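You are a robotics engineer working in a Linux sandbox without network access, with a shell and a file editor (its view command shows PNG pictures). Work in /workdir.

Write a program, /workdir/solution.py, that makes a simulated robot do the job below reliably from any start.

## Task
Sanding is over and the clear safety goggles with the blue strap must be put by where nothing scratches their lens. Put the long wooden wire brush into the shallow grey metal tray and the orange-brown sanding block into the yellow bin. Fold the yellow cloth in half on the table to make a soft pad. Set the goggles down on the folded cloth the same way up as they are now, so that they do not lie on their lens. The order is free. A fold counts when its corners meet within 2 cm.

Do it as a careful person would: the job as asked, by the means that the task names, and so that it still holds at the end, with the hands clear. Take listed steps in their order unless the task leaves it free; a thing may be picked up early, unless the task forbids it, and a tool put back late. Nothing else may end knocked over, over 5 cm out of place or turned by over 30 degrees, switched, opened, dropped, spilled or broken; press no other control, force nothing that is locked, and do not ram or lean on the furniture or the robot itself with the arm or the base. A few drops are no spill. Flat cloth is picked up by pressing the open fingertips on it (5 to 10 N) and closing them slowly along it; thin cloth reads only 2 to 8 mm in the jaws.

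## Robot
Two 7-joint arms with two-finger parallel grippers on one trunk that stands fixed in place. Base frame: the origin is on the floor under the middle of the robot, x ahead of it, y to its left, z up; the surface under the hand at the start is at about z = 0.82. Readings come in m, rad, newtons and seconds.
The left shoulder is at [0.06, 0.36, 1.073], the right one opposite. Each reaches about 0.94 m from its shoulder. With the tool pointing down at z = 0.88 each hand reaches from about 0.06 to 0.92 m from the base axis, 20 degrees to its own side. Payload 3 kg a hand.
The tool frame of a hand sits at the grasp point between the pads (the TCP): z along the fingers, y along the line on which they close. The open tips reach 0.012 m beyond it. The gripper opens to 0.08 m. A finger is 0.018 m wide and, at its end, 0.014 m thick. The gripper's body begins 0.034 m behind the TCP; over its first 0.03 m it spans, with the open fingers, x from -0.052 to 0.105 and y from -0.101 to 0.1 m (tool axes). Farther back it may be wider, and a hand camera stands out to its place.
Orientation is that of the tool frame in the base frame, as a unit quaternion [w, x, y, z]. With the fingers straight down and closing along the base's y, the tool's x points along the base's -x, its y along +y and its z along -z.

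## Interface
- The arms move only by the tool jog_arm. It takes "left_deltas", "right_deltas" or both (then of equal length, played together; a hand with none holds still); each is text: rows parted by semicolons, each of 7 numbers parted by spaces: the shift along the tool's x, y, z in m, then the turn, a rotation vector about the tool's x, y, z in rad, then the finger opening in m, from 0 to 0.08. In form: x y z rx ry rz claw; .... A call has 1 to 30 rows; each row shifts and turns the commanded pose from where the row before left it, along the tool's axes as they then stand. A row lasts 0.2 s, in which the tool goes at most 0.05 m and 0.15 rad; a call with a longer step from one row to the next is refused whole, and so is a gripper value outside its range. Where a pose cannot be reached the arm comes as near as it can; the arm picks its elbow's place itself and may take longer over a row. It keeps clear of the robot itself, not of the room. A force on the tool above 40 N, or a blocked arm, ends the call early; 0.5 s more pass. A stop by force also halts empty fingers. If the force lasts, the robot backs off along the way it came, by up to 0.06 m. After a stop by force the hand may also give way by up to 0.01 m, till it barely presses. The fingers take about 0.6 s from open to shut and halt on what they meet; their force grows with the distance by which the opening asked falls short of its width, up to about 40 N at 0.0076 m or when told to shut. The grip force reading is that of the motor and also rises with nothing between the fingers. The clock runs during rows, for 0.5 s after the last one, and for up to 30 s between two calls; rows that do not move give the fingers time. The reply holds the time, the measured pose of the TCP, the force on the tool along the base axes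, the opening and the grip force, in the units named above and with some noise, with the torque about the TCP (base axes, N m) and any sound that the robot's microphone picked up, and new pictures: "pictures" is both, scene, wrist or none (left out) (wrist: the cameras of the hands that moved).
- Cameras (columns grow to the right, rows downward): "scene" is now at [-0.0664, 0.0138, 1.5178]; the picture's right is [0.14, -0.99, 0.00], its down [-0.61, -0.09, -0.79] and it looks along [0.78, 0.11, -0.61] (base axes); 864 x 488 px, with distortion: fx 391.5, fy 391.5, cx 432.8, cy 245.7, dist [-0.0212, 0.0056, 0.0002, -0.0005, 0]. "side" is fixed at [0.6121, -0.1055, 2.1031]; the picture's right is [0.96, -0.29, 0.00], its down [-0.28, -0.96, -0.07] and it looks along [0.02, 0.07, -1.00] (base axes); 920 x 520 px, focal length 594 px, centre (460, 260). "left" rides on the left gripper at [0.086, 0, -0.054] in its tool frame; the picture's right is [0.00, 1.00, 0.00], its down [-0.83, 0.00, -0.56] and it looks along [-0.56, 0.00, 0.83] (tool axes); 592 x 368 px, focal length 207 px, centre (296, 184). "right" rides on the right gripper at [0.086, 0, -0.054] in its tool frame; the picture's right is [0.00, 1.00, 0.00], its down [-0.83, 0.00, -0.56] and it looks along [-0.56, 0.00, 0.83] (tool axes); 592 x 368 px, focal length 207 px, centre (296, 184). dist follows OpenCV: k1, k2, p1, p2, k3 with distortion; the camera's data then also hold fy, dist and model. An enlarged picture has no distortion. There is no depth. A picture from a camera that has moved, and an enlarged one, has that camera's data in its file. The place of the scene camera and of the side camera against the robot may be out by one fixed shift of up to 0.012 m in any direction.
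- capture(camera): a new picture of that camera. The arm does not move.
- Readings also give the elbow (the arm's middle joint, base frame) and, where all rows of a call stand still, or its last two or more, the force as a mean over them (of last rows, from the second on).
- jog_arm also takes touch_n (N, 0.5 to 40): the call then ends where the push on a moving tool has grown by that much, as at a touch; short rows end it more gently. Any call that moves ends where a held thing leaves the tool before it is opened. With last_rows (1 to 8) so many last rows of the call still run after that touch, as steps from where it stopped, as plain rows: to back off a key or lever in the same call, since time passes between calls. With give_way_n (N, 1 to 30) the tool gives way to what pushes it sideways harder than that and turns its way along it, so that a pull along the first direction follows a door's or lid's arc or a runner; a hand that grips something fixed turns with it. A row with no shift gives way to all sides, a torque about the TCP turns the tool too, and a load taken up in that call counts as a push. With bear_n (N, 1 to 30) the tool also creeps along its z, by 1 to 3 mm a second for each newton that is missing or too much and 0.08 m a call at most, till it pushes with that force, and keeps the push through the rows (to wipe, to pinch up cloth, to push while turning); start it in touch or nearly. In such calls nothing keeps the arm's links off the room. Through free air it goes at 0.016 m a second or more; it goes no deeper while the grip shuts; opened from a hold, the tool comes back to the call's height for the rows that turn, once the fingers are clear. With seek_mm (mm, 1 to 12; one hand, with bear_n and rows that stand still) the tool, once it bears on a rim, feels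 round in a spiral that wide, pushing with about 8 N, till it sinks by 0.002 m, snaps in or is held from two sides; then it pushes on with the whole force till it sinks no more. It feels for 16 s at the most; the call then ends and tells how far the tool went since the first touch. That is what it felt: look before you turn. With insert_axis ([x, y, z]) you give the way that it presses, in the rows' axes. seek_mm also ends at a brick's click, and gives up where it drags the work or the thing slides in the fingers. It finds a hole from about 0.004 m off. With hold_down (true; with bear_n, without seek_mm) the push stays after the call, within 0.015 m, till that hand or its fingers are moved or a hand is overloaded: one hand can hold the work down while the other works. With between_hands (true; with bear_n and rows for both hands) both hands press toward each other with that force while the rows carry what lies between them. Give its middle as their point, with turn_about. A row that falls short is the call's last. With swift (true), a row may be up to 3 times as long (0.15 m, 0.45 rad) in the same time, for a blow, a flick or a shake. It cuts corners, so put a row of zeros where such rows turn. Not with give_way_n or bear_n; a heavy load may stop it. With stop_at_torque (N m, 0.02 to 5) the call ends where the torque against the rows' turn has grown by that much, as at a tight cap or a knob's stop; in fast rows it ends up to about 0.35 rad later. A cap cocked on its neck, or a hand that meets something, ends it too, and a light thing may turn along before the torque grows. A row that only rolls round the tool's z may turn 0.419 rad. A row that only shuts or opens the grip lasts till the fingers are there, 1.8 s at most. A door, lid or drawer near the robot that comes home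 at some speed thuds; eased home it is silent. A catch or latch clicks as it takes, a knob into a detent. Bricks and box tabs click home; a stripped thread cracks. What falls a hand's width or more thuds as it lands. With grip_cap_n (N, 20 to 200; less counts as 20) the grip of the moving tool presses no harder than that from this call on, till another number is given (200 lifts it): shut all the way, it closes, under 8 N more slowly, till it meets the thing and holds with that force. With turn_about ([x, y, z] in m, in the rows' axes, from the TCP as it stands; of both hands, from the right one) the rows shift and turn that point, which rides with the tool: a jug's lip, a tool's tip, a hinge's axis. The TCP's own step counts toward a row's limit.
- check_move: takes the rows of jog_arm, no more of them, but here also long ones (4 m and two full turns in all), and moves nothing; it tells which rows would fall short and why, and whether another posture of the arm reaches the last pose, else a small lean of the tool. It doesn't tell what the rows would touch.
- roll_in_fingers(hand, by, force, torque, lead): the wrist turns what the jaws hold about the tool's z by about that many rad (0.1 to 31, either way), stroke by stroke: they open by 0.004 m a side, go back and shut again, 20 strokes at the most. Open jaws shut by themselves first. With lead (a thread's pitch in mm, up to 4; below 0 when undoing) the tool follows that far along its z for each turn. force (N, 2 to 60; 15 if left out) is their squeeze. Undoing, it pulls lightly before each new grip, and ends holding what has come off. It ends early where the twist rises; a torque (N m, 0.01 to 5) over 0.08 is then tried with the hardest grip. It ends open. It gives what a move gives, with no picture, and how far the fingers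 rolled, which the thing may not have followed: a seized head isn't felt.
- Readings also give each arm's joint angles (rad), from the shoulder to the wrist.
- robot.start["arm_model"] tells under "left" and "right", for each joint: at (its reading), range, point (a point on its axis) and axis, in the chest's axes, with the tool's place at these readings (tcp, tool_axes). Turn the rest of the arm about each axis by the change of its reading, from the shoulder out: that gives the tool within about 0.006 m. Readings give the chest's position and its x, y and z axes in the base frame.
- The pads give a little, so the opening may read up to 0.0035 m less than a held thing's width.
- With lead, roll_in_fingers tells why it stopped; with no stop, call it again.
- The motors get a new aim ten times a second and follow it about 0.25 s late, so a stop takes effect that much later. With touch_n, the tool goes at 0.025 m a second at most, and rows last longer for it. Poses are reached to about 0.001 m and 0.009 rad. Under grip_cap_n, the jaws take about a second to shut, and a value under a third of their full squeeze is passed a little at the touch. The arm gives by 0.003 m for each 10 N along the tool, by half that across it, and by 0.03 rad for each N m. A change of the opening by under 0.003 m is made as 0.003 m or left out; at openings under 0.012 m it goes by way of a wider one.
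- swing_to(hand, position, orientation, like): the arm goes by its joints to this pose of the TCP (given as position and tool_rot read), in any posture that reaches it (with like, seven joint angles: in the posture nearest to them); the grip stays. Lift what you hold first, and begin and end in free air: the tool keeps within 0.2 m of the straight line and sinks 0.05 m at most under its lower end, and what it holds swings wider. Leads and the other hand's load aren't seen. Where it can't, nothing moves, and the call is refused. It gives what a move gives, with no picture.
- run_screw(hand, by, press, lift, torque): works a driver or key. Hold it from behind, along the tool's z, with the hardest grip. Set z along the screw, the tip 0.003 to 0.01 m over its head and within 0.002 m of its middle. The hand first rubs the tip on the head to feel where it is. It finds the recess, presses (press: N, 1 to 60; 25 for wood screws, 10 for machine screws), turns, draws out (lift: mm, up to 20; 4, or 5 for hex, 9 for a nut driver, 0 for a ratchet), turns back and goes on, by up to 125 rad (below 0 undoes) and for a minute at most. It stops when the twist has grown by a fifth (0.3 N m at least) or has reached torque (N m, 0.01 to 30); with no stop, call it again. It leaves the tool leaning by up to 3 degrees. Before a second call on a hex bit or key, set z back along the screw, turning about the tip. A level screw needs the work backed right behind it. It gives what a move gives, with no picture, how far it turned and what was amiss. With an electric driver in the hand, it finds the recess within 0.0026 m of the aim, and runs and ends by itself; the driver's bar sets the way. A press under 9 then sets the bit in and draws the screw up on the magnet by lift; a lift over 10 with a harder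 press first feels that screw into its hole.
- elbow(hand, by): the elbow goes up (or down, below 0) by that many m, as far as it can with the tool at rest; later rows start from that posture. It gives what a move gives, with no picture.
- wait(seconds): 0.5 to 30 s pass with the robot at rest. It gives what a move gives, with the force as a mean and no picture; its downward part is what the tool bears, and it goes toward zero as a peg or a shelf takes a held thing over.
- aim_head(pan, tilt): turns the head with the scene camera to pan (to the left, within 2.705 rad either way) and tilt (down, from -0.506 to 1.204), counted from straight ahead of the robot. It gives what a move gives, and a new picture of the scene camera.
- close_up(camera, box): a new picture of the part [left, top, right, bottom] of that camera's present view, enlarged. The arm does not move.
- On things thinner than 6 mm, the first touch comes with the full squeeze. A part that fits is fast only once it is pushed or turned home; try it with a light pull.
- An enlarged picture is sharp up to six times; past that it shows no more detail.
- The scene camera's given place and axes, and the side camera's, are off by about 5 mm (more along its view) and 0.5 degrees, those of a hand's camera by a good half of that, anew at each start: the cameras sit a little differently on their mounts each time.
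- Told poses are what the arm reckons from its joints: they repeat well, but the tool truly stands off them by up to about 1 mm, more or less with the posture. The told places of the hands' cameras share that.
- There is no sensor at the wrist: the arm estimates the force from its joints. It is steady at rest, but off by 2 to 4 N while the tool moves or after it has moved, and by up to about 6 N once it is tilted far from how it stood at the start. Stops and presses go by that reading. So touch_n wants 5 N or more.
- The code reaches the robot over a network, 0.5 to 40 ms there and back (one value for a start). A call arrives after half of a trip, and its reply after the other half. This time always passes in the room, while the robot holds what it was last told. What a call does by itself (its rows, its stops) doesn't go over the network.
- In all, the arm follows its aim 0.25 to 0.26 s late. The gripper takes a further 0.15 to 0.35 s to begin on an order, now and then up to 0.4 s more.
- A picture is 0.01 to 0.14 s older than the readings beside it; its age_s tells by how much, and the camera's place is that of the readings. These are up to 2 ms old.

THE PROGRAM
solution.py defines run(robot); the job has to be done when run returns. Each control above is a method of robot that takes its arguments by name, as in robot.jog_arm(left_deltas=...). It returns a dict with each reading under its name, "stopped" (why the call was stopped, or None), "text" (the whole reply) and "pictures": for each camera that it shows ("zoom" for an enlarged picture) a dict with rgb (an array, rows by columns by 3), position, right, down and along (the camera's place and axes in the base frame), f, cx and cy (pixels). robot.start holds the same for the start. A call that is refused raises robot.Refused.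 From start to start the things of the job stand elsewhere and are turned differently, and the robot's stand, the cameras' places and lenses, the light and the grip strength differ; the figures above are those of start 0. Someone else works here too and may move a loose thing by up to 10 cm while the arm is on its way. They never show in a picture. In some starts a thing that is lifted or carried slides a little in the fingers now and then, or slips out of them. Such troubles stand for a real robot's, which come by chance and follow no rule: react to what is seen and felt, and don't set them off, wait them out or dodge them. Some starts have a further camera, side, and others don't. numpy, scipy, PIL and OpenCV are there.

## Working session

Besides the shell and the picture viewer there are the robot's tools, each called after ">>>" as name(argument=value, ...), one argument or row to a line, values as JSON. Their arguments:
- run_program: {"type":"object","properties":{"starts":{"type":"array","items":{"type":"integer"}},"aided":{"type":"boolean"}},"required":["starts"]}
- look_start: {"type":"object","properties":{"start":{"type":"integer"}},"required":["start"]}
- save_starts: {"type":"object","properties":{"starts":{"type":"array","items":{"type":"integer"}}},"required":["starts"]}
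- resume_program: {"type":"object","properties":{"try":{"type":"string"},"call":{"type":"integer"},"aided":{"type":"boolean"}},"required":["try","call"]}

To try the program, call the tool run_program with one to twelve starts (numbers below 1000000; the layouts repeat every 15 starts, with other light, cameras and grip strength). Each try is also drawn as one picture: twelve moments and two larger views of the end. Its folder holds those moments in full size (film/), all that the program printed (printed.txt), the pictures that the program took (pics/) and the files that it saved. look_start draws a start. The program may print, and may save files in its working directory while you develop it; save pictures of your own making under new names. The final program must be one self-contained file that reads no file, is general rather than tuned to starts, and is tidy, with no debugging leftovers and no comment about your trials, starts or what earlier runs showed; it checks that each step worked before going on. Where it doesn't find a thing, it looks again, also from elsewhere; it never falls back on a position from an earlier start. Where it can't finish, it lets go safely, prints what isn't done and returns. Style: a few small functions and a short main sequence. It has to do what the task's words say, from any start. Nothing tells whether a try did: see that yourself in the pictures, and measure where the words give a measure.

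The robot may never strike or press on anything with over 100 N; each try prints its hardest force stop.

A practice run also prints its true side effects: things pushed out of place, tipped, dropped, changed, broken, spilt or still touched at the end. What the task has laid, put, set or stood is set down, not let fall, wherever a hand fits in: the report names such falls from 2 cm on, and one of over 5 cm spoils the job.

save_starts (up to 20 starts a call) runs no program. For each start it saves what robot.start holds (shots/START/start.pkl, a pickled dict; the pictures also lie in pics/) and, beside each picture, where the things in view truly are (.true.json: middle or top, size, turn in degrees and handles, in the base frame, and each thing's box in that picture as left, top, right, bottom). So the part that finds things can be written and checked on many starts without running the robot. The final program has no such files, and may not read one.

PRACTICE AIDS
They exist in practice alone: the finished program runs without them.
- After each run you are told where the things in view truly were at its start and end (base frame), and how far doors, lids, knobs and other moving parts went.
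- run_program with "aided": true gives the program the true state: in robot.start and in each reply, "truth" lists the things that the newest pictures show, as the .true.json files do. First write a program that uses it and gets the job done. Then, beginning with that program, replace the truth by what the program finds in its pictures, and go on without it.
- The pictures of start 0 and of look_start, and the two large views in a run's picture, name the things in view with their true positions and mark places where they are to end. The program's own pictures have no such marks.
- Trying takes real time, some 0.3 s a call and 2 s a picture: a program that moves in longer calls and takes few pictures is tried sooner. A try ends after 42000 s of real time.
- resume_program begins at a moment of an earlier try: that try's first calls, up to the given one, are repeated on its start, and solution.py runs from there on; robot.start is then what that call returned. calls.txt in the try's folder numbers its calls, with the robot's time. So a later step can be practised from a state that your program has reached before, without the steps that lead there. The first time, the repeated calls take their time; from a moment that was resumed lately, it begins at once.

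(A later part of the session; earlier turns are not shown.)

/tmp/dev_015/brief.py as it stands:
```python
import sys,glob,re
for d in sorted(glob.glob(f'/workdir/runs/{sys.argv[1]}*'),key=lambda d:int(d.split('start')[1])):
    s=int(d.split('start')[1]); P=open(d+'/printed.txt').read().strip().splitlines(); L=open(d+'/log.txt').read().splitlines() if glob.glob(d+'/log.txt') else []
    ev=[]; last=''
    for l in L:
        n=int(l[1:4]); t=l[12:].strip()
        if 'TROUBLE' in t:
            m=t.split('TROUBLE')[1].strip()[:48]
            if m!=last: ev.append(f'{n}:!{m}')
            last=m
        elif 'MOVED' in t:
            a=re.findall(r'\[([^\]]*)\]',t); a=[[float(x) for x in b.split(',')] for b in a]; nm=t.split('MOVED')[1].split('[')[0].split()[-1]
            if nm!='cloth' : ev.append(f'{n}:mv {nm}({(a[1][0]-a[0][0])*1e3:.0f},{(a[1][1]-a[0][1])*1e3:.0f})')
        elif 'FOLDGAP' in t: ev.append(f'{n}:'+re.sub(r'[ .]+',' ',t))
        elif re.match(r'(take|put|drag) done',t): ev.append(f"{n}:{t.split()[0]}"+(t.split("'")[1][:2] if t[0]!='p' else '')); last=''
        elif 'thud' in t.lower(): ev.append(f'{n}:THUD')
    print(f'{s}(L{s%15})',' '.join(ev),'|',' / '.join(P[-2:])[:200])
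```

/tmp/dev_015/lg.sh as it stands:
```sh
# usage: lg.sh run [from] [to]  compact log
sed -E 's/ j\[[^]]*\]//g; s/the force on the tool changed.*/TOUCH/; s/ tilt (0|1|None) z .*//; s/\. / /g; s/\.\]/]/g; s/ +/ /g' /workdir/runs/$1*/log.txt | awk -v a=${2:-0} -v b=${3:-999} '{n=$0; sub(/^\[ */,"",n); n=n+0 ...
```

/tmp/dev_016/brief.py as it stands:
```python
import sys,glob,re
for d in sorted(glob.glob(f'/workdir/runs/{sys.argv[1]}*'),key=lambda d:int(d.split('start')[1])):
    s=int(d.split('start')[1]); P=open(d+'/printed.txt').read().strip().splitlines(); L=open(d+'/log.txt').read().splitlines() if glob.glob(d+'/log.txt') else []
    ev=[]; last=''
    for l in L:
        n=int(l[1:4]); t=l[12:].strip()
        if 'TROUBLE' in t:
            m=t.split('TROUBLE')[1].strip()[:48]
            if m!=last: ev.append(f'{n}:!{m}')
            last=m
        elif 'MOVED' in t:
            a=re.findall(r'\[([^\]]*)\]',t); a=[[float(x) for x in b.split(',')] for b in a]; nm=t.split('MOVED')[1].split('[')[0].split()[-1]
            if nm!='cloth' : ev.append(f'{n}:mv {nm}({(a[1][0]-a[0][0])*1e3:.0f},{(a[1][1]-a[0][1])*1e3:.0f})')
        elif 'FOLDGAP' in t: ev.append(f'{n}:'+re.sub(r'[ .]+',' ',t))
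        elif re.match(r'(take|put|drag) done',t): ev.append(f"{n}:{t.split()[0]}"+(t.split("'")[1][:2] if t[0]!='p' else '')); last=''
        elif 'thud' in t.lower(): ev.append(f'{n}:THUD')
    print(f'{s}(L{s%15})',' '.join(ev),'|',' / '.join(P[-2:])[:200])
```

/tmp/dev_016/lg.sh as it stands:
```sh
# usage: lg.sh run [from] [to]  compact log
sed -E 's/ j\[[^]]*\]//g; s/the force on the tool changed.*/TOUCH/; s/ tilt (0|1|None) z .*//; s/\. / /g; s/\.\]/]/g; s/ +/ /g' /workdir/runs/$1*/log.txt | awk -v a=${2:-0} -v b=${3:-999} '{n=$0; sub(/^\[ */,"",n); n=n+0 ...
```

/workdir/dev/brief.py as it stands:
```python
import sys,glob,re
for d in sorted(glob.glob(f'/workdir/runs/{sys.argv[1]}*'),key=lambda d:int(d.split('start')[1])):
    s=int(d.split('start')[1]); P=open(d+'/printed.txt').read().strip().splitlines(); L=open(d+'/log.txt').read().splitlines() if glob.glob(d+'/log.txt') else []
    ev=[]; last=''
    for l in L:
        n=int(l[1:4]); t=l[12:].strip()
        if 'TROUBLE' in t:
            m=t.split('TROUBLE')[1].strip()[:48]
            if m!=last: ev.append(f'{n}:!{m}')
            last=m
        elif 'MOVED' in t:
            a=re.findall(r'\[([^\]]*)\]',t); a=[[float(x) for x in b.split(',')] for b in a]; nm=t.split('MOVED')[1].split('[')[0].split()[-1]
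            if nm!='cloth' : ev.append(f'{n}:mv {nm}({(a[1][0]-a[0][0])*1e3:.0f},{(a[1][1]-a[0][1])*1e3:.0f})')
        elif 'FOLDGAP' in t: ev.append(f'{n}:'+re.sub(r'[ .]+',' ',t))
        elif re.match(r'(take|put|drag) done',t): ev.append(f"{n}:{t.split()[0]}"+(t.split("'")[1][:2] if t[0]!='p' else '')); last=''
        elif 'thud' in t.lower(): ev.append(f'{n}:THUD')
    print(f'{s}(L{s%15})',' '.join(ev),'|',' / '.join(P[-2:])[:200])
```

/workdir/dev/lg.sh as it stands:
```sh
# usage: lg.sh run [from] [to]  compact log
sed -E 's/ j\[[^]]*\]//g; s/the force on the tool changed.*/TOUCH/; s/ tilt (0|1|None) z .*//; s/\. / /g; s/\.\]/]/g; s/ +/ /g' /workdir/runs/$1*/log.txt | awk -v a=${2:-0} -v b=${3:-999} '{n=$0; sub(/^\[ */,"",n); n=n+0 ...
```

View /workdir/runs/017_start57/film.png

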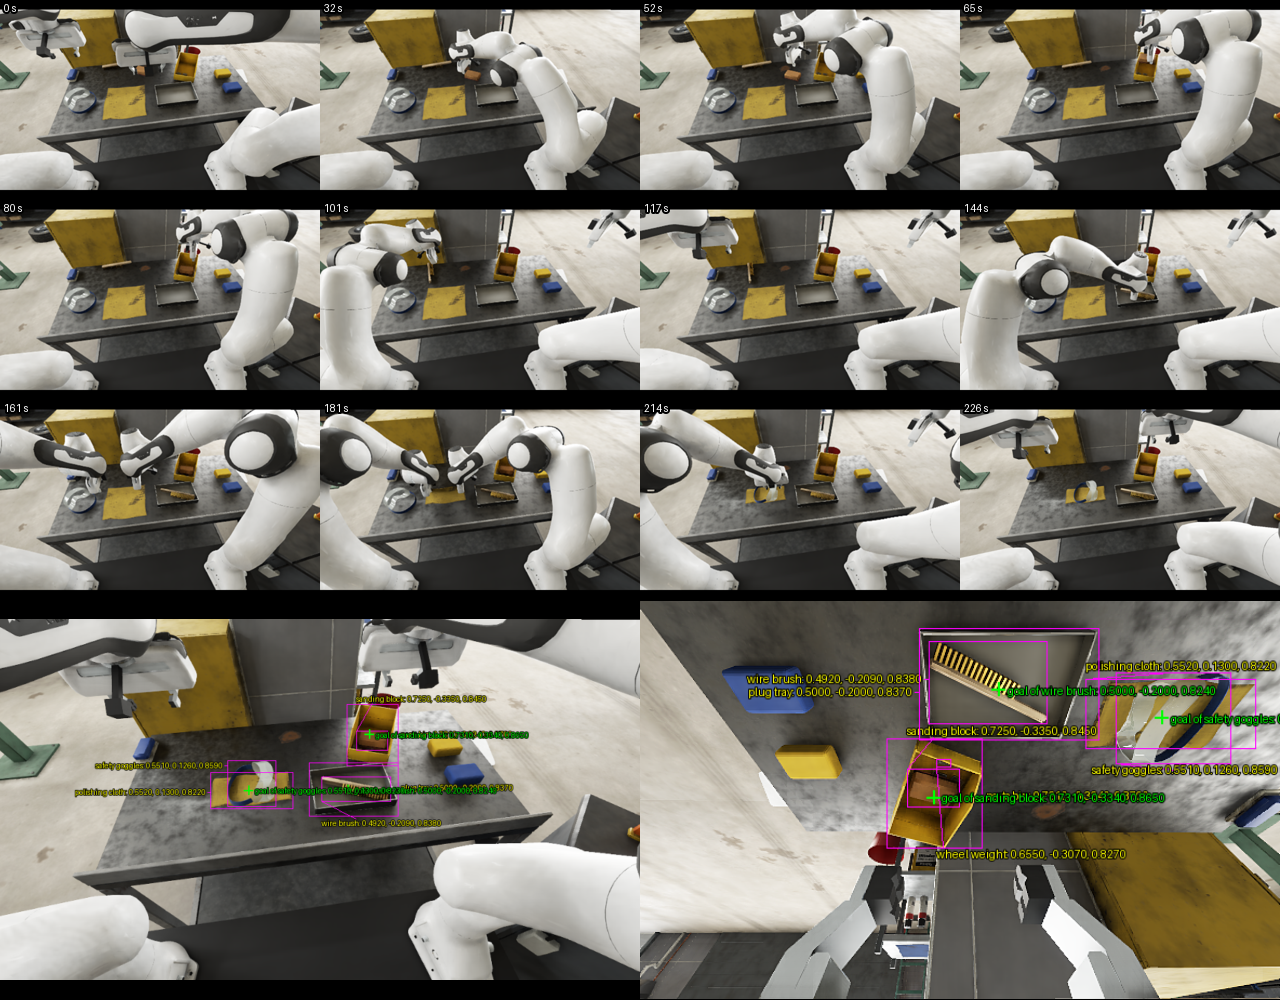

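```bash
cd /workdir && python3 dev/brief.py 017
```

```text
57(L12) 8:mv block(-65,-73) 10:!the hand met something on its way down to the bl 21:takebl 29:put 37:takebr 38:THUD 38:!it slipped out of the jaws 51:mv brush(-1,14) 51:takebr 59:put 79:FOLDGAP 2 true [4 8 8 4 ] 86:takego 94:put | All done. / calls 100 t 222.2 cpu 48
```

```bash
cd /workdir && sh dev/lg.sh 017_start57 29 60; grep -i thud runs/017_start57/log.txt | cut -c150-
```

```text
[ 29 79.6] rx6 710 -367 978 ypr 67 10 -0 w80.0 F[-2, -1, -1] 
[ 29 79.6] put done ['right']
[ 30 79.6] view right
[ 30 79.6] fit block 0.74 [ 729 -326] 71 err [4 9] 2 tilt 6 z [0.824, 0.867]
[ 30 79.6] fit bin 0.81 [ 736 -334] -112 err [5 0] 1
[ 30 79.6] put_away done ['block']
[ 30 79.6] plan_taking cost 1.7 left s0 870 200 845 ypr -83 -15 8 r0.699 0.1s
[ 31 83.9] rx14 440 -622 1198 ypr 35 -0 0 w80.0 F[-1, 0, -2] 
[ 32 88.2] lx18 871 201 976 ypr -83 -15 8 w80.0 F[0, 0, 1] 
[ 33 88.2] view left
[ 33 88.2] fit brush 0.83 [869 200] -82 err [0 1] -0
[ 34 89.4] lx2 869 200 975 ypr -83 -15 8 w80.0 F[0, 0, 1] 
[ 35 94.8] lx24 869 199 864 ypr -82 -15 8 w80.0 F[0, -1, 1] {'touch_n': 8} 
[ 36 97.5] lx11 869 200 845 ypr -82 -15 8 w80.0 F[0, 0, 2] {'touch_n': 5} 
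[ 37 99.2] lx2 869 200 845 ypr -82 -15 8 w28.7 F[0, 0, 2] {'grip_cap_n': 200} 
[ 37 99.2] take done ['brush']
[ 37 99.2] plan_putting cost 0.4 left s0 497 -202 849 ypr -114 -15 0 r0.601 0.0s
[ 38 101.2] lx26 825 182 932 ypr -84 -15 8 w0.0 F[1, -1, 1] stopped in row 7 (left hand): the held thing left the tool; the commanded pose is now the heard: thud
[ 38 101.2] put TROUBLE it slipped out of the jaws
[ 39 102.1] lx2 826 182 932 ypr -84 -15 8 w0.0 F[1, 0, 1] 
[ 40 103.8] lx2 826 182 932 ypr -84 -15 8 w80.0 F[1, 0, 1] 
[ 41 105.7] lx7 825 182 1062 ypr -84 -15 8 w80.0 F[2, 1, 2] 
[ 41 105.7] let_go done []
[ 42 109.8] lx17 440 241 1220 ypr 0 -10 0 w80.0 F[1, 1, 2] | rx17 460 -270 1220 ypr 0 -10 0 w80.0 F[0, -2, -1] 
[ 43 109.8] view left
[ 44 109.8] view right
[ 44 109.8] fit block 0.60 [ 733 -346] 76 err [ 8 -11] 7 tilt 6 z [0.824, 0.867]
[ 44 109.8] fit block 0.76 [ 733 -339] 72 err [ 8 -4] 3 tilt 6 z [0.824, 0.867]
[ 44 109.8] fit goggles 0.75 [517 399] 142 err [-1 -3] 1
[ 44 109.8] fit goggles 0.39 [507 392] 144 err [-11 -10] 3
[ 44 109.8] fit bin 0.89 [ 728 -328] -115 err [-2 6] -2
[ 44 109.8] fit bin 0.75 [ 728 -334] -112 err [-2 -1] 1
[ 44 109.8] fit cloth 0.99 [498 134] -1 err [-1 2] -1
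[ 44 109.8] fit cloth 0.92 [492 131] -1 err [-7 -1] -1
[ 44 109.8] fit brush 0.54 [775 257] 6 err [-21 11] -2 tilt 85 z [0.818, 0.849]
[ 44 109.8] fit BRUSH 0.90 [792 259] -171 err [-4 13] 1 tilt 85 z [0.818, 0.849]
[ 44 109.8] fit tray 0.58 [ 502 -196] -90 err [2 4] 0
[ 44 109.8] fit tray 0.83 [ 497 -202] -90 err [-3 -2] 0
[ 44 109.8] plan_taking cost 0.4 left s0 792 259 845 ypr 9 0 0 r0.651 0.2s
[ 45 116.9] rx10 440 -622 1200 ypr 34 0 0 w80.0 F[-1, 0, 2] 
[ 46 120.0] lx13 792 258 974 ypr 8 0 0 w80.0 F[0, 0, 0] 
[ 47 120.0] view left
[ 47 120.0] fit brush 0.44 [778 261] -169 err [-18 15] 3 tilt 85 z [0.818, 0.849]
[ 47 120.0] fit BRUSH 0.93 [786 259] -171 err [-10 13] 1 tilt 85 z [0.818, 0.849]
[ 48 121.4] lx2 786 258 976 ypr 9 -0 -0 w80.0 F[0, 0, 1] 
[ 49 126.7] lx24 787 258 865 ypr 9 0 -0 w80.0 F[-1, 0, 0] {'touch_n': 8} 
[ 50 129.7] lx12 787 259 845 ypr 9 -0 0 w80.0 F[0, 0, 1] {'touch_n': 5} 
[ 51 131.4] ** MOVED wire brush [0.796, 0.246, 0.834] -> [0.795, 0.26, 0.834] 9.0 90
[ 51 131.4] lx2 787 259 845 ypr 9 -0 0 w37.7 F[0, 0, 0] {'grip_cap_n': 200} 
[ 51 131.4] take done ['brush']
[ 51 131.4] plan_putting cost 0.4 left s0 497 -202 849 ypr -114 0 0 r0.624 0.0s
[ 52 136.5] lx23 497 -202 904 ypr -114 -0 0 w37.7 F[0, 0, -1] 
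[ 53 136.5] view left HELD brush at [-8 0 13] yaw -0 tilt 90
[ 53 136.5] fit tray 0.35 [ 501 -191] -92 err [1 9] -2
[ 54 136.5] view right HELD brush at [-8 0 13] yaw -0 tilt 90
[ 54 136.5] plan_putting cost 0.4 left s0 497 -202 849 ypr -114 0 0 r0.624 0.0s
[ 55 138.7] lx5 497 -202 903 ypr -114 0 0 w37.7 F[0, 0, -1] 
[ 56 141.0] lx9 497 -201 866 ypr -114 0 0 w37.7 F[0, 0, 0] {'touch_n': 8} 
[ 57 143.7] lx11 497 -202 850 ypr -114 -0 0 w37.7 F[1, -1, 1] {'touch_n': 5} stopped in row 11 (left hand): TOUCH
[ 58 145.8] lx2 497 -202 850 ypr -114 -0 0 w80.0 F[1, -1, 1] 
[ 59 147.7] lx7 497 -201 979 ypr -114 -0 0 w80.0 F[-1, 0, 0] 
[ 59 147.7] put done ['left']
[ 60 147.7] view left
[ 60 147.7] fit brush 0.44 [ 507 -202] 69 err [15 6] 3 tilt 85 z [0.822, 0.853]
[ 60 147.7] fit BRUSH 0.83 [ 504 -211] 66 err [12 -2] -0 tilt 85 z [0.822, 0.853]
[ 60 147.7] fit tray 0.51 [ 502 -196] -90 err [2 4] 0
[ 60 147.7] put_away done ['brush']
 the tool; the commanded pose is now the  heard: thud
```

>>> run_program(
  starts=[58,59,60,61,62,63,64,65,66,67,68,69],
  aided=true,
)

```text
start 58: the program ran to its end; ended at 251 s after 109 calls; force stops 0; side effects: none; picture: runs/018_start58/film.png
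truly, at the start (base frame, m): wire brush middle [0.868, 0.238, 0.839], turned -14.0 degrees; silver plug tray top [0.5, -0.394, 0.824], turned 90.0 degrees; sanding block middle [0.908, -0.081, 0.837], turned -57.0 degrees; parts bin middle [0.88, -0.427, 0.87], turned 75.0 degrees; polishing cloth middle [0.549, -0.019, 0.821], its own corners [[0.682, -0.155, 0.821], [0.686, 0.105, 0.821], [0.423, 0.112, 0.821], [0.419, -0.148, 0.821]], 100% lying open; body repair table top top [0.66, -0.25, 0.82], turned 90.0 degrees; safety goggles middle [0.556, 0.281, 0.857], turned 139.0 degrees; plug tray middle [0.5, -0.394, 0.837], turned 90.0 degrees; felt pad middle [0.85, 0.38, 0.84], turned -180.0 degrees
truly, at the end (base frame, m): wire brush middle [0.504, -0.395, 0.843], turned -89.0 degrees; silver plug tray top [0.5, -0.394, 0.824], turned 90.0 degrees; sanding block middle [0.901, -0.432, 0.847], turned -103.0 degrees; parts bin middle [0.88, -0.427, 0.87], turned 75.0 degrees; polishing cloth middle [0.602, -0.019, 0.822], its own corners [[0.537, -0.151, 0.821], [0.546, 0.109, 0.821], [0.545, 0.109, 0.823], [0.542, -0.149, 0.823]], 58% lying open; body repair table top top [0.66, -0.25, 0.82], turned 90.0 degrees; safety goggles middle [0.604, -0.02, 0.86], turned -1.0 degrees; plug tray middle [0.5, -0.394, 0.837], turned 90.0 degrees
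block: the fingertips did not land on the block
All done.
calls 109 t 246.9 cpu 42

start 59: the program ran to its end; ended at 167 s after 75 calls; force stops 0; side effects: none; picture: runs/018_start59/film.png
truly, at the start (base frame, m): wire brush middle [0.892, 0.08, 0.839], turned -159.0 degrees; silver plug tray top [0.559, -0.35, 0.824], turned 90.0 degrees; sanding block middle [0.741, -0.166, 0.837], turned -83.0 degrees; parts bin middle [0.829, -0.418, 0.87], turned 156.0 degrees; polishing cloth middle [0.549, -0.019, 0.821], its own corners [[0.682, -0.155, 0.821], [0.686, 0.105, 0.821], [0.423, 0.112, 0.821], [0.419, -0.148, 0.821]], 100% lying open; body repair table top top [0.66, -0.25, 0.82], turned 90.0 degrees; safety goggles middle [0.521, 0.272, 0.857], turned -148.0 degrees; plug tray middle [0.559, -0.35, 0.837], turned 90.0 degrees
truly, at the end (base frame, m): wire brush middle [0.565, -0.353, 0.843], turned 91.0 degrees; silver plug tray top [0.559, -0.35, 0.824], turned 90.0 degrees; sanding block middle [0.841, -0.407, 0.846], turned -24.0 degrees; parts bin middle [0.829, -0.418, 0.87], turned 156.0 degrees; polishing cloth middle [0.609, -0.015, 0.822], its own corners [[0.541, -0.145, 0.821], [0.557, 0.112, 0.821], [0.556, 0.116, 0.823], [0.547, -0.143, 0.823]], 53% lying open; body repair table top top [0.66, -0.25, 0.82], turned 90.0 degrees; safety goggles middle [0.606, -0.015, 0.86], turned 1.0 degrees; plug tray middle [0.559, -0.35, 0.837], turned 90.0 degrees
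All done.
calls 75 t 162.7 cpu 36

start 60: the program ran to its end; ended at 204 s after 89 calls; force stops 0; side effects: none; picture: runs/018_start60/film.png
truly, at the start (base frame, m): wire brush middle [0.852, 0.223, 0.839], turned 51.0 degrees; silver plug tray top [0.644, -0.3, 0.824], turned 90.0 degrees; sanding block middle [0.88, -0.091, 0.837], turned -30.0 degrees; parts bin middle [0.896, -0.365, 0.87], turned -157.0 degrees; polishing cloth middle [0.599, 0.032, 0.821], its own corners [[0.732, -0.105, 0.821], [0.736, 0.156, 0.821], [0.473, 0.163, 0.821], [0.469, -0.098, 0.821]], 100% lying open; body repair table top top [0.71, -0.2, 0.82], turned 90.0 degrees; safety goggles middle [0.609, 0.33, 0.857], turned 111.0 degrees; plug tray middle [0.644, -0.3, 0.837], turned 90.0 degrees
truly, at the end (base frame, m): wire brush middle [0.644, -0.301, 0.843], turned -91.0 degrees; silver plug tray top [0.644, -0.3, 0.824], turned 90.0 degrees; sanding block middle [0.886, -0.343, 0.847], turned 24.0 degrees; parts bin middle [0.896, -0.365, 0.87], turned -157.0 degrees; polishing cloth middle [0.657, 0.04, 0.823], its own corners [[0.597, -0.091, 0.821], [0.608, 0.166, 0.821], [0.595, 0.169, 0.822], [0.599, -0.091, 0.823]], 54% lying open; body repair table top top [0.71, -0.2, 0.82], turned 90.0 degrees; safety goggles middle [0.647, 0.031, 0.86], turned -1.0 degrees; plug tray middle [0.644, -0.3, 0.837], turned 90.0 degrees
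All done.
calls 89 t 200.6 cpu 39

start 61: the program ran to its end; ended at 221 s after 97 calls; force stops 0; side effects: none; picture: runs/018_start61/film.png
truly, at the start (base frame, m): wire brush middle [0.892, 0.23, 0.839], turned -37.0 degrees; silver plug tray top [0.665, -0.3, 0.824], turned 90.0 degrees; sanding block middle [0.83, 0.042, 0.837], turned 47.0 degrees; parts bin middle [0.888, -0.324, 0.87], turned 28.0 degrees; polishing cloth middle [0.599, 0.032, 0.821], its own corners [[0.732, -0.105, 0.821], [0.736, 0.156, 0.821], [0.473, 0.163, 0.821], [0.469, -0.098, 0.821]], 100% lying open; body repair table top top [0.71, -0.2, 0.82], turned 90.0 degrees; safety goggles middle [0.661, 0.373, 0.857], turned -26.0 degrees; plug tray middle [0.665, -0.3, 0.837], turned 90.0 degrees
truly, at the end (base frame, m): wire brush middle [0.669, -0.304, 0.843], turned -78.0 degrees; silver plug tray top [0.665, -0.3, 0.824], turned 90.0 degrees; sanding block middle [0.894, -0.345, 0.847], turned 29.0 degrees; parts bin middle [0.888, -0.324, 0.87], turned 28.0 degrees; polishing cloth middle [0.652, 0.032, 0.822], its own corners [[0.592, -0.103, 0.821], [0.591, 0.158, 0.821], [0.591, 0.159, 0.823], [0.595, -0.099, 0.823]], 57% lying open; body repair table top top [0.71, -0.2, 0.82], turned 90.0 degrees; safety goggles middle [0.657, 0.031, 0.859], turned 2.0 degrees; plug tray middle [0.665, -0.3, 0.837], turned 90.0 degrees
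block: the hand met something on its way down to the block
block: the hand met something on its way down to the block
All done.
calls 97 t 217.5 cpu 46

start 62: the program ran to its end; ended at 195 s after 90 calls; force stops 0; side effects: none; picture: runs/018_start62/film.png
truly, at the start (base frame, m): wire brush middle [0.834, 0.076, 0.839], turned -35.0 degrees; silver plug tray top [0.527, -0.4, 0.824], turned 90.0 degrees; sanding block middle [0.744, -0.091, 0.837], turned 70.0 degrees; parts bin middle [0.756, -0.341, 0.87], turned -137.0 degrees; polishing cloth middle [0.499, -0.068, 0.821], its own corners [[0.632, -0.205, 0.821], [0.636, 0.056, 0.821], [0.373, 0.063, 0.821], [0.369, -0.198, 0.821]], 100% lying open; body repair table top top [0.61, -0.3, 0.82], turned 90.0 degrees; safety goggles middle [0.538, 0.246, 0.857], turned -113.0 degrees; wheel weight middle [0.697, -0.286, 0.827], turned -125.0 degrees; plug tray middle [0.527, -0.4, 0.837], turned 90.0 degrees; wheel weight middle [0.731, -0.246, 0.827], turned -126.0 degrees; wheel weight middle [0.73, -0.313, 0.827], turned -136.0 degrees; wheel weight middle [0.762, -0.28, 0.827], turned -148.0 degrees
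truly, at the end (base frame, m): wire brush middle [0.529, -0.386, 0.846], turned -89.0 degrees; silver plug tray top [0.527, -0.4, 0.824], turned 90.0 degrees; sanding block middle [0.743, -0.325, 0.847], turned 44.0 degrees; parts bin middle [0.756, -0.341, 0.87], turned -137.0 degrees; polishing cloth middle [0.55, -0.069, 0.822], its own corners [[0.489, -0.203, 0.821], [0.49, 0.057, 0.821], [0.489, 0.058, 0.823], [0.493, -0.199, 0.823]], 56% lying open; body repair table top top [0.61, -0.3, 0.82], turned 90.0 degrees; safety goggles middle [0.549, -0.07, 0.86], turned 1.0 degrees; plug tray middle [0.527, -0.4, 0.837], turned 90.0 degrees
block: the hand met something on its way down to the block
All done.
calls 90 t 191.1 cpu 45

start 63: the program ran to its end; ended at 305 s after 130 calls; force stops 0; side effects: none; picture: runs/018_start63/film.png
truly, at the start (base frame, m): wire brush middle [0.829, 0.208, 0.839], turned 75.0 degrees; silver plug tray top [0.5, -0.275, 0.824], turned 90.0 degrees; sanding block middle [0.871, -0.073, 0.837], turned 163.0 degrees; parts bin middle [0.784, -0.283, 0.87], turned -79.0 degrees; polishing cloth middle [0.549, 0.082, 0.821], its own corners [[0.682, -0.055, 0.821], [0.686, 0.206, 0.821], [0.423, 0.213, 0.821], [0.419, -0.048, 0.821]], 100% lying open; body repair table top top [0.66, -0.15, 0.82], turned 90.0 degrees; safety goggles middle [0.533, 0.397, 0.857], turned 134.0 degrees; wheel weight middle [0.691, -0.253, 0.827], turned -69.0 degrees; plug tray middle [0.5, -0.275, 0.837], turned 90.0 degrees; wheel weight middle [0.736, -0.245, 0.827], turned -91.0 degrees; wheel weight middle [0.706, -0.303, 0.827], turned -67.0 degrees; wheel weight middle [0.747, -0.29, 0.827], turned -78.0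 degrees
truly, at the end (base frame, m): wire brush middle [0.497, -0.277, 0.843], turned 65.0 degrees; silver plug tray top [0.5, -0.275, 0.824], turned 90.0 degrees; sanding block middle [0.771, -0.289, 0.846], turned -77.0 degrees; parts bin middle [0.784, -0.283, 0.87], turned -79.0 degrees; polishing cloth middle [0.606, 0.08, 0.822], its own corners [[0.539, -0.051, 0.821], [0.551, 0.209, 0.821], [0.55, 0.209, 0.823], [0.544, -0.049, 0.823]], 57% lying open; body repair table top top [0.66, -0.15, 0.82], turned 90.0 degrees; safety goggles middle [0.609, 0.079, 0.86], turned -1.0 degrees; plug tray middle [0.5, -0.275, 0.837], turned 90.0 degrees
truly, parts that move: diagnostic station print button slides from 0 (shut) to 5 (open) mm: -0 at the start, -0 to -0 on the way, -0 at the end
block: the jaws missed the block
cloth: the pinch was uneven
All done.
calls 130 t 300.4 cpu 50

start 64: the program ran to its end; ended at 167 s after 75 calls; force stops 0; side effects: none; picture: runs/018_start64/film.png
truly, at the start (base frame, m): wire brush middle [0.853, 0.219, 0.839], turned 27.0 degrees; silver plug tray top [0.617, -0.25, 0.824], turned 90.0 degrees; sanding block middle [0.762, 0.037, 0.837], turned 141.0 degrees; parts bin middle [0.828, -0.401, 0.87], turned -20.0 degrees; polishing cloth middle [0.549, 0.082, 0.821], its own corners [[0.682, -0.055, 0.821], [0.686, 0.206, 0.821], [0.423, 0.213, 0.821], [0.419, -0.048, 0.821]], 100% lying open; body repair table top top [0.66, -0.15, 0.82], turned 90.0 degrees; safety goggles middle [0.459, 0.414, 0.857], turned -143.0 degrees; plug tray middle [0.617, -0.25, 0.837], turned 90.0 degrees
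truly, at the end (base frame, m): wire brush middle [0.614, -0.246, 0.843], turned -66.0 degrees; silver plug tray top [0.617, -0.25, 0.824], turned 90.0 degrees; sanding block middle [0.825, -0.406, 0.845], turned 157.0 degrees; parts bin middle [0.828, -0.401, 0.87], turned -20.0 degrees; polishing cloth middle [0.599, 0.08, 0.822], its own corners [[0.533, -0.051, 0.821], [0.544, 0.21, 0.821], [0.543, 0.208, 0.822], [0.539, -0.049, 0.823]], 56% lying open; body repair table top top [0.66, -0.15, 0.82], turned 90.0 degrees; safety goggles middle [0.599, 0.081, 0.86], turned 1.0 degrees; plug tray middle [0.617, -0.25, 0.837], turned 90.0 degrees
All done.
calls 75 t 162.5 cpu 34

start 65: the program ran to its end; ended at 205 s after 92 calls; force stops 0; side effects: none; picture: runs/018_start65/film.png
truly, at the start (base frame, m): wire brush middle [0.814, 0.205, 0.839], turned 26.0 degrees; silver plug tray top [0.57, -0.25, 0.824], turned 90.0 degrees; sanding block middle [0.775, 0.046, 0.837], turned -51.0 degrees; parts bin middle [0.766, -0.483, 0.87], turned -84.0 degrees; polishing cloth middle [0.549, 0.082, 0.821], its own corners [[0.682, -0.055, 0.821], [0.686, 0.206, 0.821], [0.423, 0.213, 0.821], [0.419, -0.048, 0.821]], 100% lying open; body repair table top top [0.66, -0.15, 0.82], turned 90.0 degrees; safety goggles middle [0.455, 0.379, 0.857], turned 147.0 degrees; plug tray middle [0.57, -0.25, 0.837], turned 90.0 degrees
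truly, at the end (base frame, m): wire brush middle [0.572, -0.261, 0.843], turned -66.0 degrees; silver plug tray top [0.57, -0.25, 0.824], turned 90.0 degrees; sanding block middle [0.752, -0.484, 0.846], turned -81.0 degrees; parts bin middle [0.766, -0.483, 0.87], turned -84.0 degrees; polishing cloth middle [0.602, 0.082, 0.822], its own corners [[0.543, -0.053, 0.821], [0.541, 0.207, 0.821], [0.541, 0.21, 0.823], [0.545, -0.048, 0.823]], 56% lying open; body repair table top top [0.66, -0.15, 0.82], turned 90.0 degrees; safety goggles middle [0.601, 0.082, 0.86], turned 3.0 degrees; plug tray middle [0.57, -0.25, 0.837], turned 90.0 degrees
All done.
calls 92 t 200.5 cpu 41

start 66: the program ran to its end; ended at 201 s after 89 calls; force stops 0; side effects: none; picture: runs/018_start66/film.png
truly, at the start (base frame, m): wire brush middle [0.933, 0.144, 0.839], turned -174.0 degrees; silver plug tray top [0.596, -0.3, 0.824], turned 90.0 degrees; sanding block middle [0.813, 0.016, 0.837], turned -146.0 degrees; parts bin middle [0.827, -0.309, 0.87], turned 41.0 degrees; polishing cloth middle [0.599, 0.032, 0.821], its own corners [[0.732, -0.105, 0.821], [0.736, 0.156, 0.821], [0.473, 0.163, 0.821], [0.469, -0.098, 0.821]], 100% lying open; body repair table top top [0.71, -0.2, 0.82], turned 90.0 degrees; safety goggles middle [0.51, 0.365, 0.857], turned 17.0 degrees; plug tray middle [0.596, -0.3, 0.837], turned 90.0 degrees
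truly, at the end (base frame, m): wire brush middle [0.596, -0.297, 0.843], turned 90.0 degrees; silver plug tray top [0.596, -0.3, 0.824], turned 90.0 degrees; sanding block middle [0.829, -0.315, 0.845], turned -141.0 degrees; parts bin middle [0.827, -0.309, 0.87], turned 41.0 degrees; polishing cloth middle [0.648, 0.03, 0.822], its own corners [[0.583, -0.101, 0.821], [0.592, 0.159, 0.821], [0.591, 0.158, 0.822], [0.586, -0.099, 0.823]], 56% lying open; body repair table top top [0.71, -0.2, 0.82], turned 90.0 degrees; safety goggles middle [0.65, 0.032, 0.859], turned 2.0 degrees; plug tray middle [0.596, -0.3, 0.837], turned 90.0 degrees
block: it slipped out of the jaws
All done.
calls 89 t 197.6 cpu 41

start 67: the program ran to its end; ended at 236 s after 105 calls; force stops 0; side effects: none; picture: runs/018_start67/film.png
truly, at the start (base frame, m): wire brush middle [0.742, 0.141, 0.839], turned -73.0 degrees; silver plug tray top [0.45, -0.246, 0.824], turned 90.0 degrees; sanding block middle [0.618, -0.112, 0.837], turned 77.0 degrees; parts bin middle [0.829, -0.351, 0.87], turned 69.0 degrees; polishing cloth middle [0.499, 0.131, 0.821], its own corners [[0.632, -0.005, 0.821], [0.636, 0.255, 0.821], [0.373, 0.262, 0.821], [0.369, 0.002, 0.821]], 100% lying open; body repair table top top [0.61, -0.1, 0.82], turned 90.0 degrees; safety goggles middle [0.503, 0.469, 0.857], turned -156.0 degrees; plug tray middle [0.45, -0.246, 0.837], turned 90.0 degrees
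truly, at the end (base frame, m): wire brush middle [0.456, -0.252, 0.838], turned -90.0 degrees; silver plug tray top [0.445, -0.249, 0.824], turned 91.0 degrees; sanding block middle [0.845, -0.362, 0.846], turned 68.0 degrees; parts bin middle [0.829, -0.351, 0.87], turned 69.0 degrees; polishing cloth middle [0.546, 0.128, 0.822], its own corners [[0.485, -0.006, 0.821], [0.487, 0.254, 0.821], [0.487, 0.256, 0.823], [0.488, -0.002, 0.823]], 56% lying open; body repair table top top [0.61, -0.1, 0.82], turned 90.0 degrees; safety goggles middle [0.545, 0.131, 0.86], turned -1.0 degrees; plug tray middle [0.445, -0.249, 0.837], turned 91.0 degrees
brush: it slipped out of the jaws
goggles: it slipped out of the jaws
All done.
calls 105 t 231.8 cpu 47

start 68: the program ran to its end; ended at 227 s after 98 calls; force stops 0; side effects: none; picture: runs/018_start68/film.png
truly, at the start (base frame, m): wire brush middle [0.737, 0.155, 0.839], turned -39.0 degrees; silver plug tray top [0.581, -0.2, 0.824], turned 90.0 degrees; sanding block middle [0.743, -0.036, 0.837], turned -134.0 degrees; parts bin middle [0.784, -0.284, 0.87], turned -177.0 degrees; polishing cloth middle [0.499, 0.131, 0.821], its own corners [[0.632, -0.005, 0.821], [0.636, 0.255, 0.821], [0.373, 0.262, 0.821], [0.369, 0.002, 0.821]], 100% lying open; body repair table top top [0.61, -0.1, 0.82], turned 90.0 degrees; safety goggles middle [0.595, 0.431, 0.857], turned -178.0 degrees; plug tray middle [0.581, -0.2, 0.837], turned 90.0 degrees; wheel weight middle [0.774, -0.204, 0.827], turned -165.0 degrees
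truly, at the end (base frame, m): wire brush middle [0.582, -0.203, 0.843], turned -114.0 degrees; silver plug tray top [0.581, -0.2, 0.824], turned 90.0 degrees; sanding block middle [0.779, -0.26, 0.847], turned -176.0 degrees; parts bin middle [0.784, -0.284, 0.87], turned -177.0 degrees; polishing cloth middle [0.548, 0.132, 0.822], its own corners [[0.487, -0.002, 0.821], [0.489, 0.258, 0.821], [0.489, 0.259, 0.823], [0.491, 0.002, 0.823]], 55% lying open; body repair table top top [0.61, -0.1, 0.82], turned 90.0 degrees; safety goggles middle [0.55, 0.131, 0.86], turned -2.0 degrees; plug tray middle [0.581, -0.2, 0.837], turned 90.0 degrees
block: it slipped out of the jaws
All done.
calls 98 t 223.7 cpu 48

start 69: the program ran to its end; ended at 380 s after 166 calls; force stops 0; side effects: none; picture: runs/018_start69/film.png
truly, at the start (base frame, m): wire brush middle [0.825, 0.185, 0.839], turned -8.0 degrees; silver plug tray top [0.571, -0.25, 0.824], turned 90.0 degrees; sanding block middle [0.789, 0.005, 0.837], turned 106.0 degrees; parts bin middle [0.796, -0.286, 0.87], turned -7.0 degrees; polishing cloth middle [0.499, 0.082, 0.821], its own corners [[0.632, -0.055, 0.821], [0.636, 0.206, 0.821], [0.373, 0.213, 0.821], [0.369, -0.048, 0.821]], 100% lying open; body repair table top top [0.61, -0.15, 0.82], turned 90.0 degrees; safety goggles middle [0.582, 0.337, 0.857], turned 168.0 degrees; plug tray middle [0.571, -0.25, 0.837], turned 90.0 degrees
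truly, at the end (base frame, m): wire brush middle [0.568, -0.259, 0.838], turned -114.0 degrees; silver plug tray top [0.571, -0.25, 0.824], turned 90.0 degrees; sanding block middle [0.79, -0.284, 0.845], turned -6.0 degrees; parts bin middle [0.796, -0.286, 0.87], turned -7.0 degrees; polishing cloth middle [0.551, 0.077, 0.822], its own corners [[0.487, -0.056, 0.821], [0.493, 0.205, 0.821], [0.493, 0.205, 0.823], [0.492, -0.053, 0.823]], 56% lying open; body repair table top top [0.61, -0.15, 0.82], turned 90.0 degrees; safety goggles middle [0.554, 0.076, 0.86], turned 1.0 degrees; plug tray middle [0.571, -0.25, 0.837], turned 90.0 degrees
block: it slipped out of the jaws
brush: it slipped out of the jaws
brush: it slipped out of the jaws
brush: it slipped out of the jaws
brush: it slipped out of the jaws
brush: it slipped out of the jaws
All done.
calls 166 t 376.2 cpu 73
```

```bash
cd /workdir; cp -r dev /tmp/dev_018; python3 dev/brief.py 018
```

```text
58(L13) 8:mv block(-25,87) 9:!the fingertips did not land on the block 10:mv block(-3,24) 22:mv block(-77,45) 23:dragbl 30:takebl 36:put 44:takebl 52:put 60:takebr 68:put 88:FOLDGAP 2 true [3 6 6 3 ] 95:takego 103:put | All done. / calls 109 t 246.9 cpu 42
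59(L14) 10:takebl 18:put 26:takebr 34:put 54:FOLDGAP -2 true [ 2 12 12 2 ] 61:takego 69:put | All done. / calls 75 t 162.7 cpu 36
60(L0) 10:takebl 16:put 24:takebl 32:put 40:takebr 48:put 68:FOLDGAP 4 true [ 2 11 11 2 ] 75:takego 83:put | All done. / calls 89 t 200.6 cpu 39
61(L1) 8:mv block(6,-93) 10:!the hand met something on its way down to the bl 32:takebl 39:put 47:takebr 55:put 76:FOLDGAP 0 true [5 4 4 5 ] 83:takego 91:put | All done. / calls 97 t 217.5 cpu 46
62(L2) 8:mv block(-32,-52) 10:!the hand met something on its way down to the bl 23:takebl 31:put 39:takebr 48:put 69:FOLDGAP 14 true [3 6 6 3 ] 76:takego 84:put | All done. / calls 90 t 191.1 cpu 45
63(L3) 13:takebl 19:put 24:mv block(80,-42) 26:!the jaws missed the block 40:mv block(-26,32) 41:dragbl 50:takebl 58:put 66:takebr 74:put 88:!the pinch was uneven 109:FOLDGAP 1 true [2 6 6 2 ] 116:takego 124:put | All done. / calls 130 t 300.4 cpu 50
64(L4) 10:takebl 17:put 25:takebr 33:put 54:FOLDGAP 2 true [4 6 6 4 ] 61:takego 69:put | All done. / calls 75 t 162.5 cpu 34
65(L5) 10:takebl 16:put 24:takebl 32:put 40:takebr 48:put 71:FOLDGAP -1 true [5 7 7 5 ] 78:takego 86:put | All done. / calls 92 t 200.5 cpu 41
66(L6) 10:takebl 11:!it slipped out of the jaws 24:takebl 32:put 40:takebr 48:put 68:FOLDGAP 4 true [3 3 3 3 ] 75:takego 83:put | All done. / calls 89 t 197.6 cpu 41
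67(L7) 10:takebl 18:put 26:takebr 27:!it slipped out of the jaws 42:takebr 50:put 70:FOLDGAP 2 true [3 5 5 3 ] 77:takego 78:!it slipped out of the jaws 91:takego 99:put | All done. / calls 105 t 231.8 cpu 47
68(L8) 10:takebl 11:!it slipped out of the jaws 25:mv block(6,41) 26:dragbl 33:takebl 41:put 49:takebr 57:put 77:FOLDGAP 4 true [4 5 5 4 ] 84:takego 92:put | All done. / calls 98 t 223.7 cpu 48
69(L9) 13:takebl 14:!it slipped out of the jaws 27:takebl 36:put 44:takebr 45:!it slipped out of the jaws 58:mv brush(-2,-12) 58:takebr 59:!it slipped out of the jaws 72:takebr 73:!it slipped out of the jaws 86:takebr 87:!it slipped out of the jaws 100:takebr 101:!it slipped out of the jaws 114:takebr 122:put 145:FOLDGAP 2 true [3 6 6 3 ] 152:takego 160:put | All done. / calls 166 t 376.2 cpu 73
```

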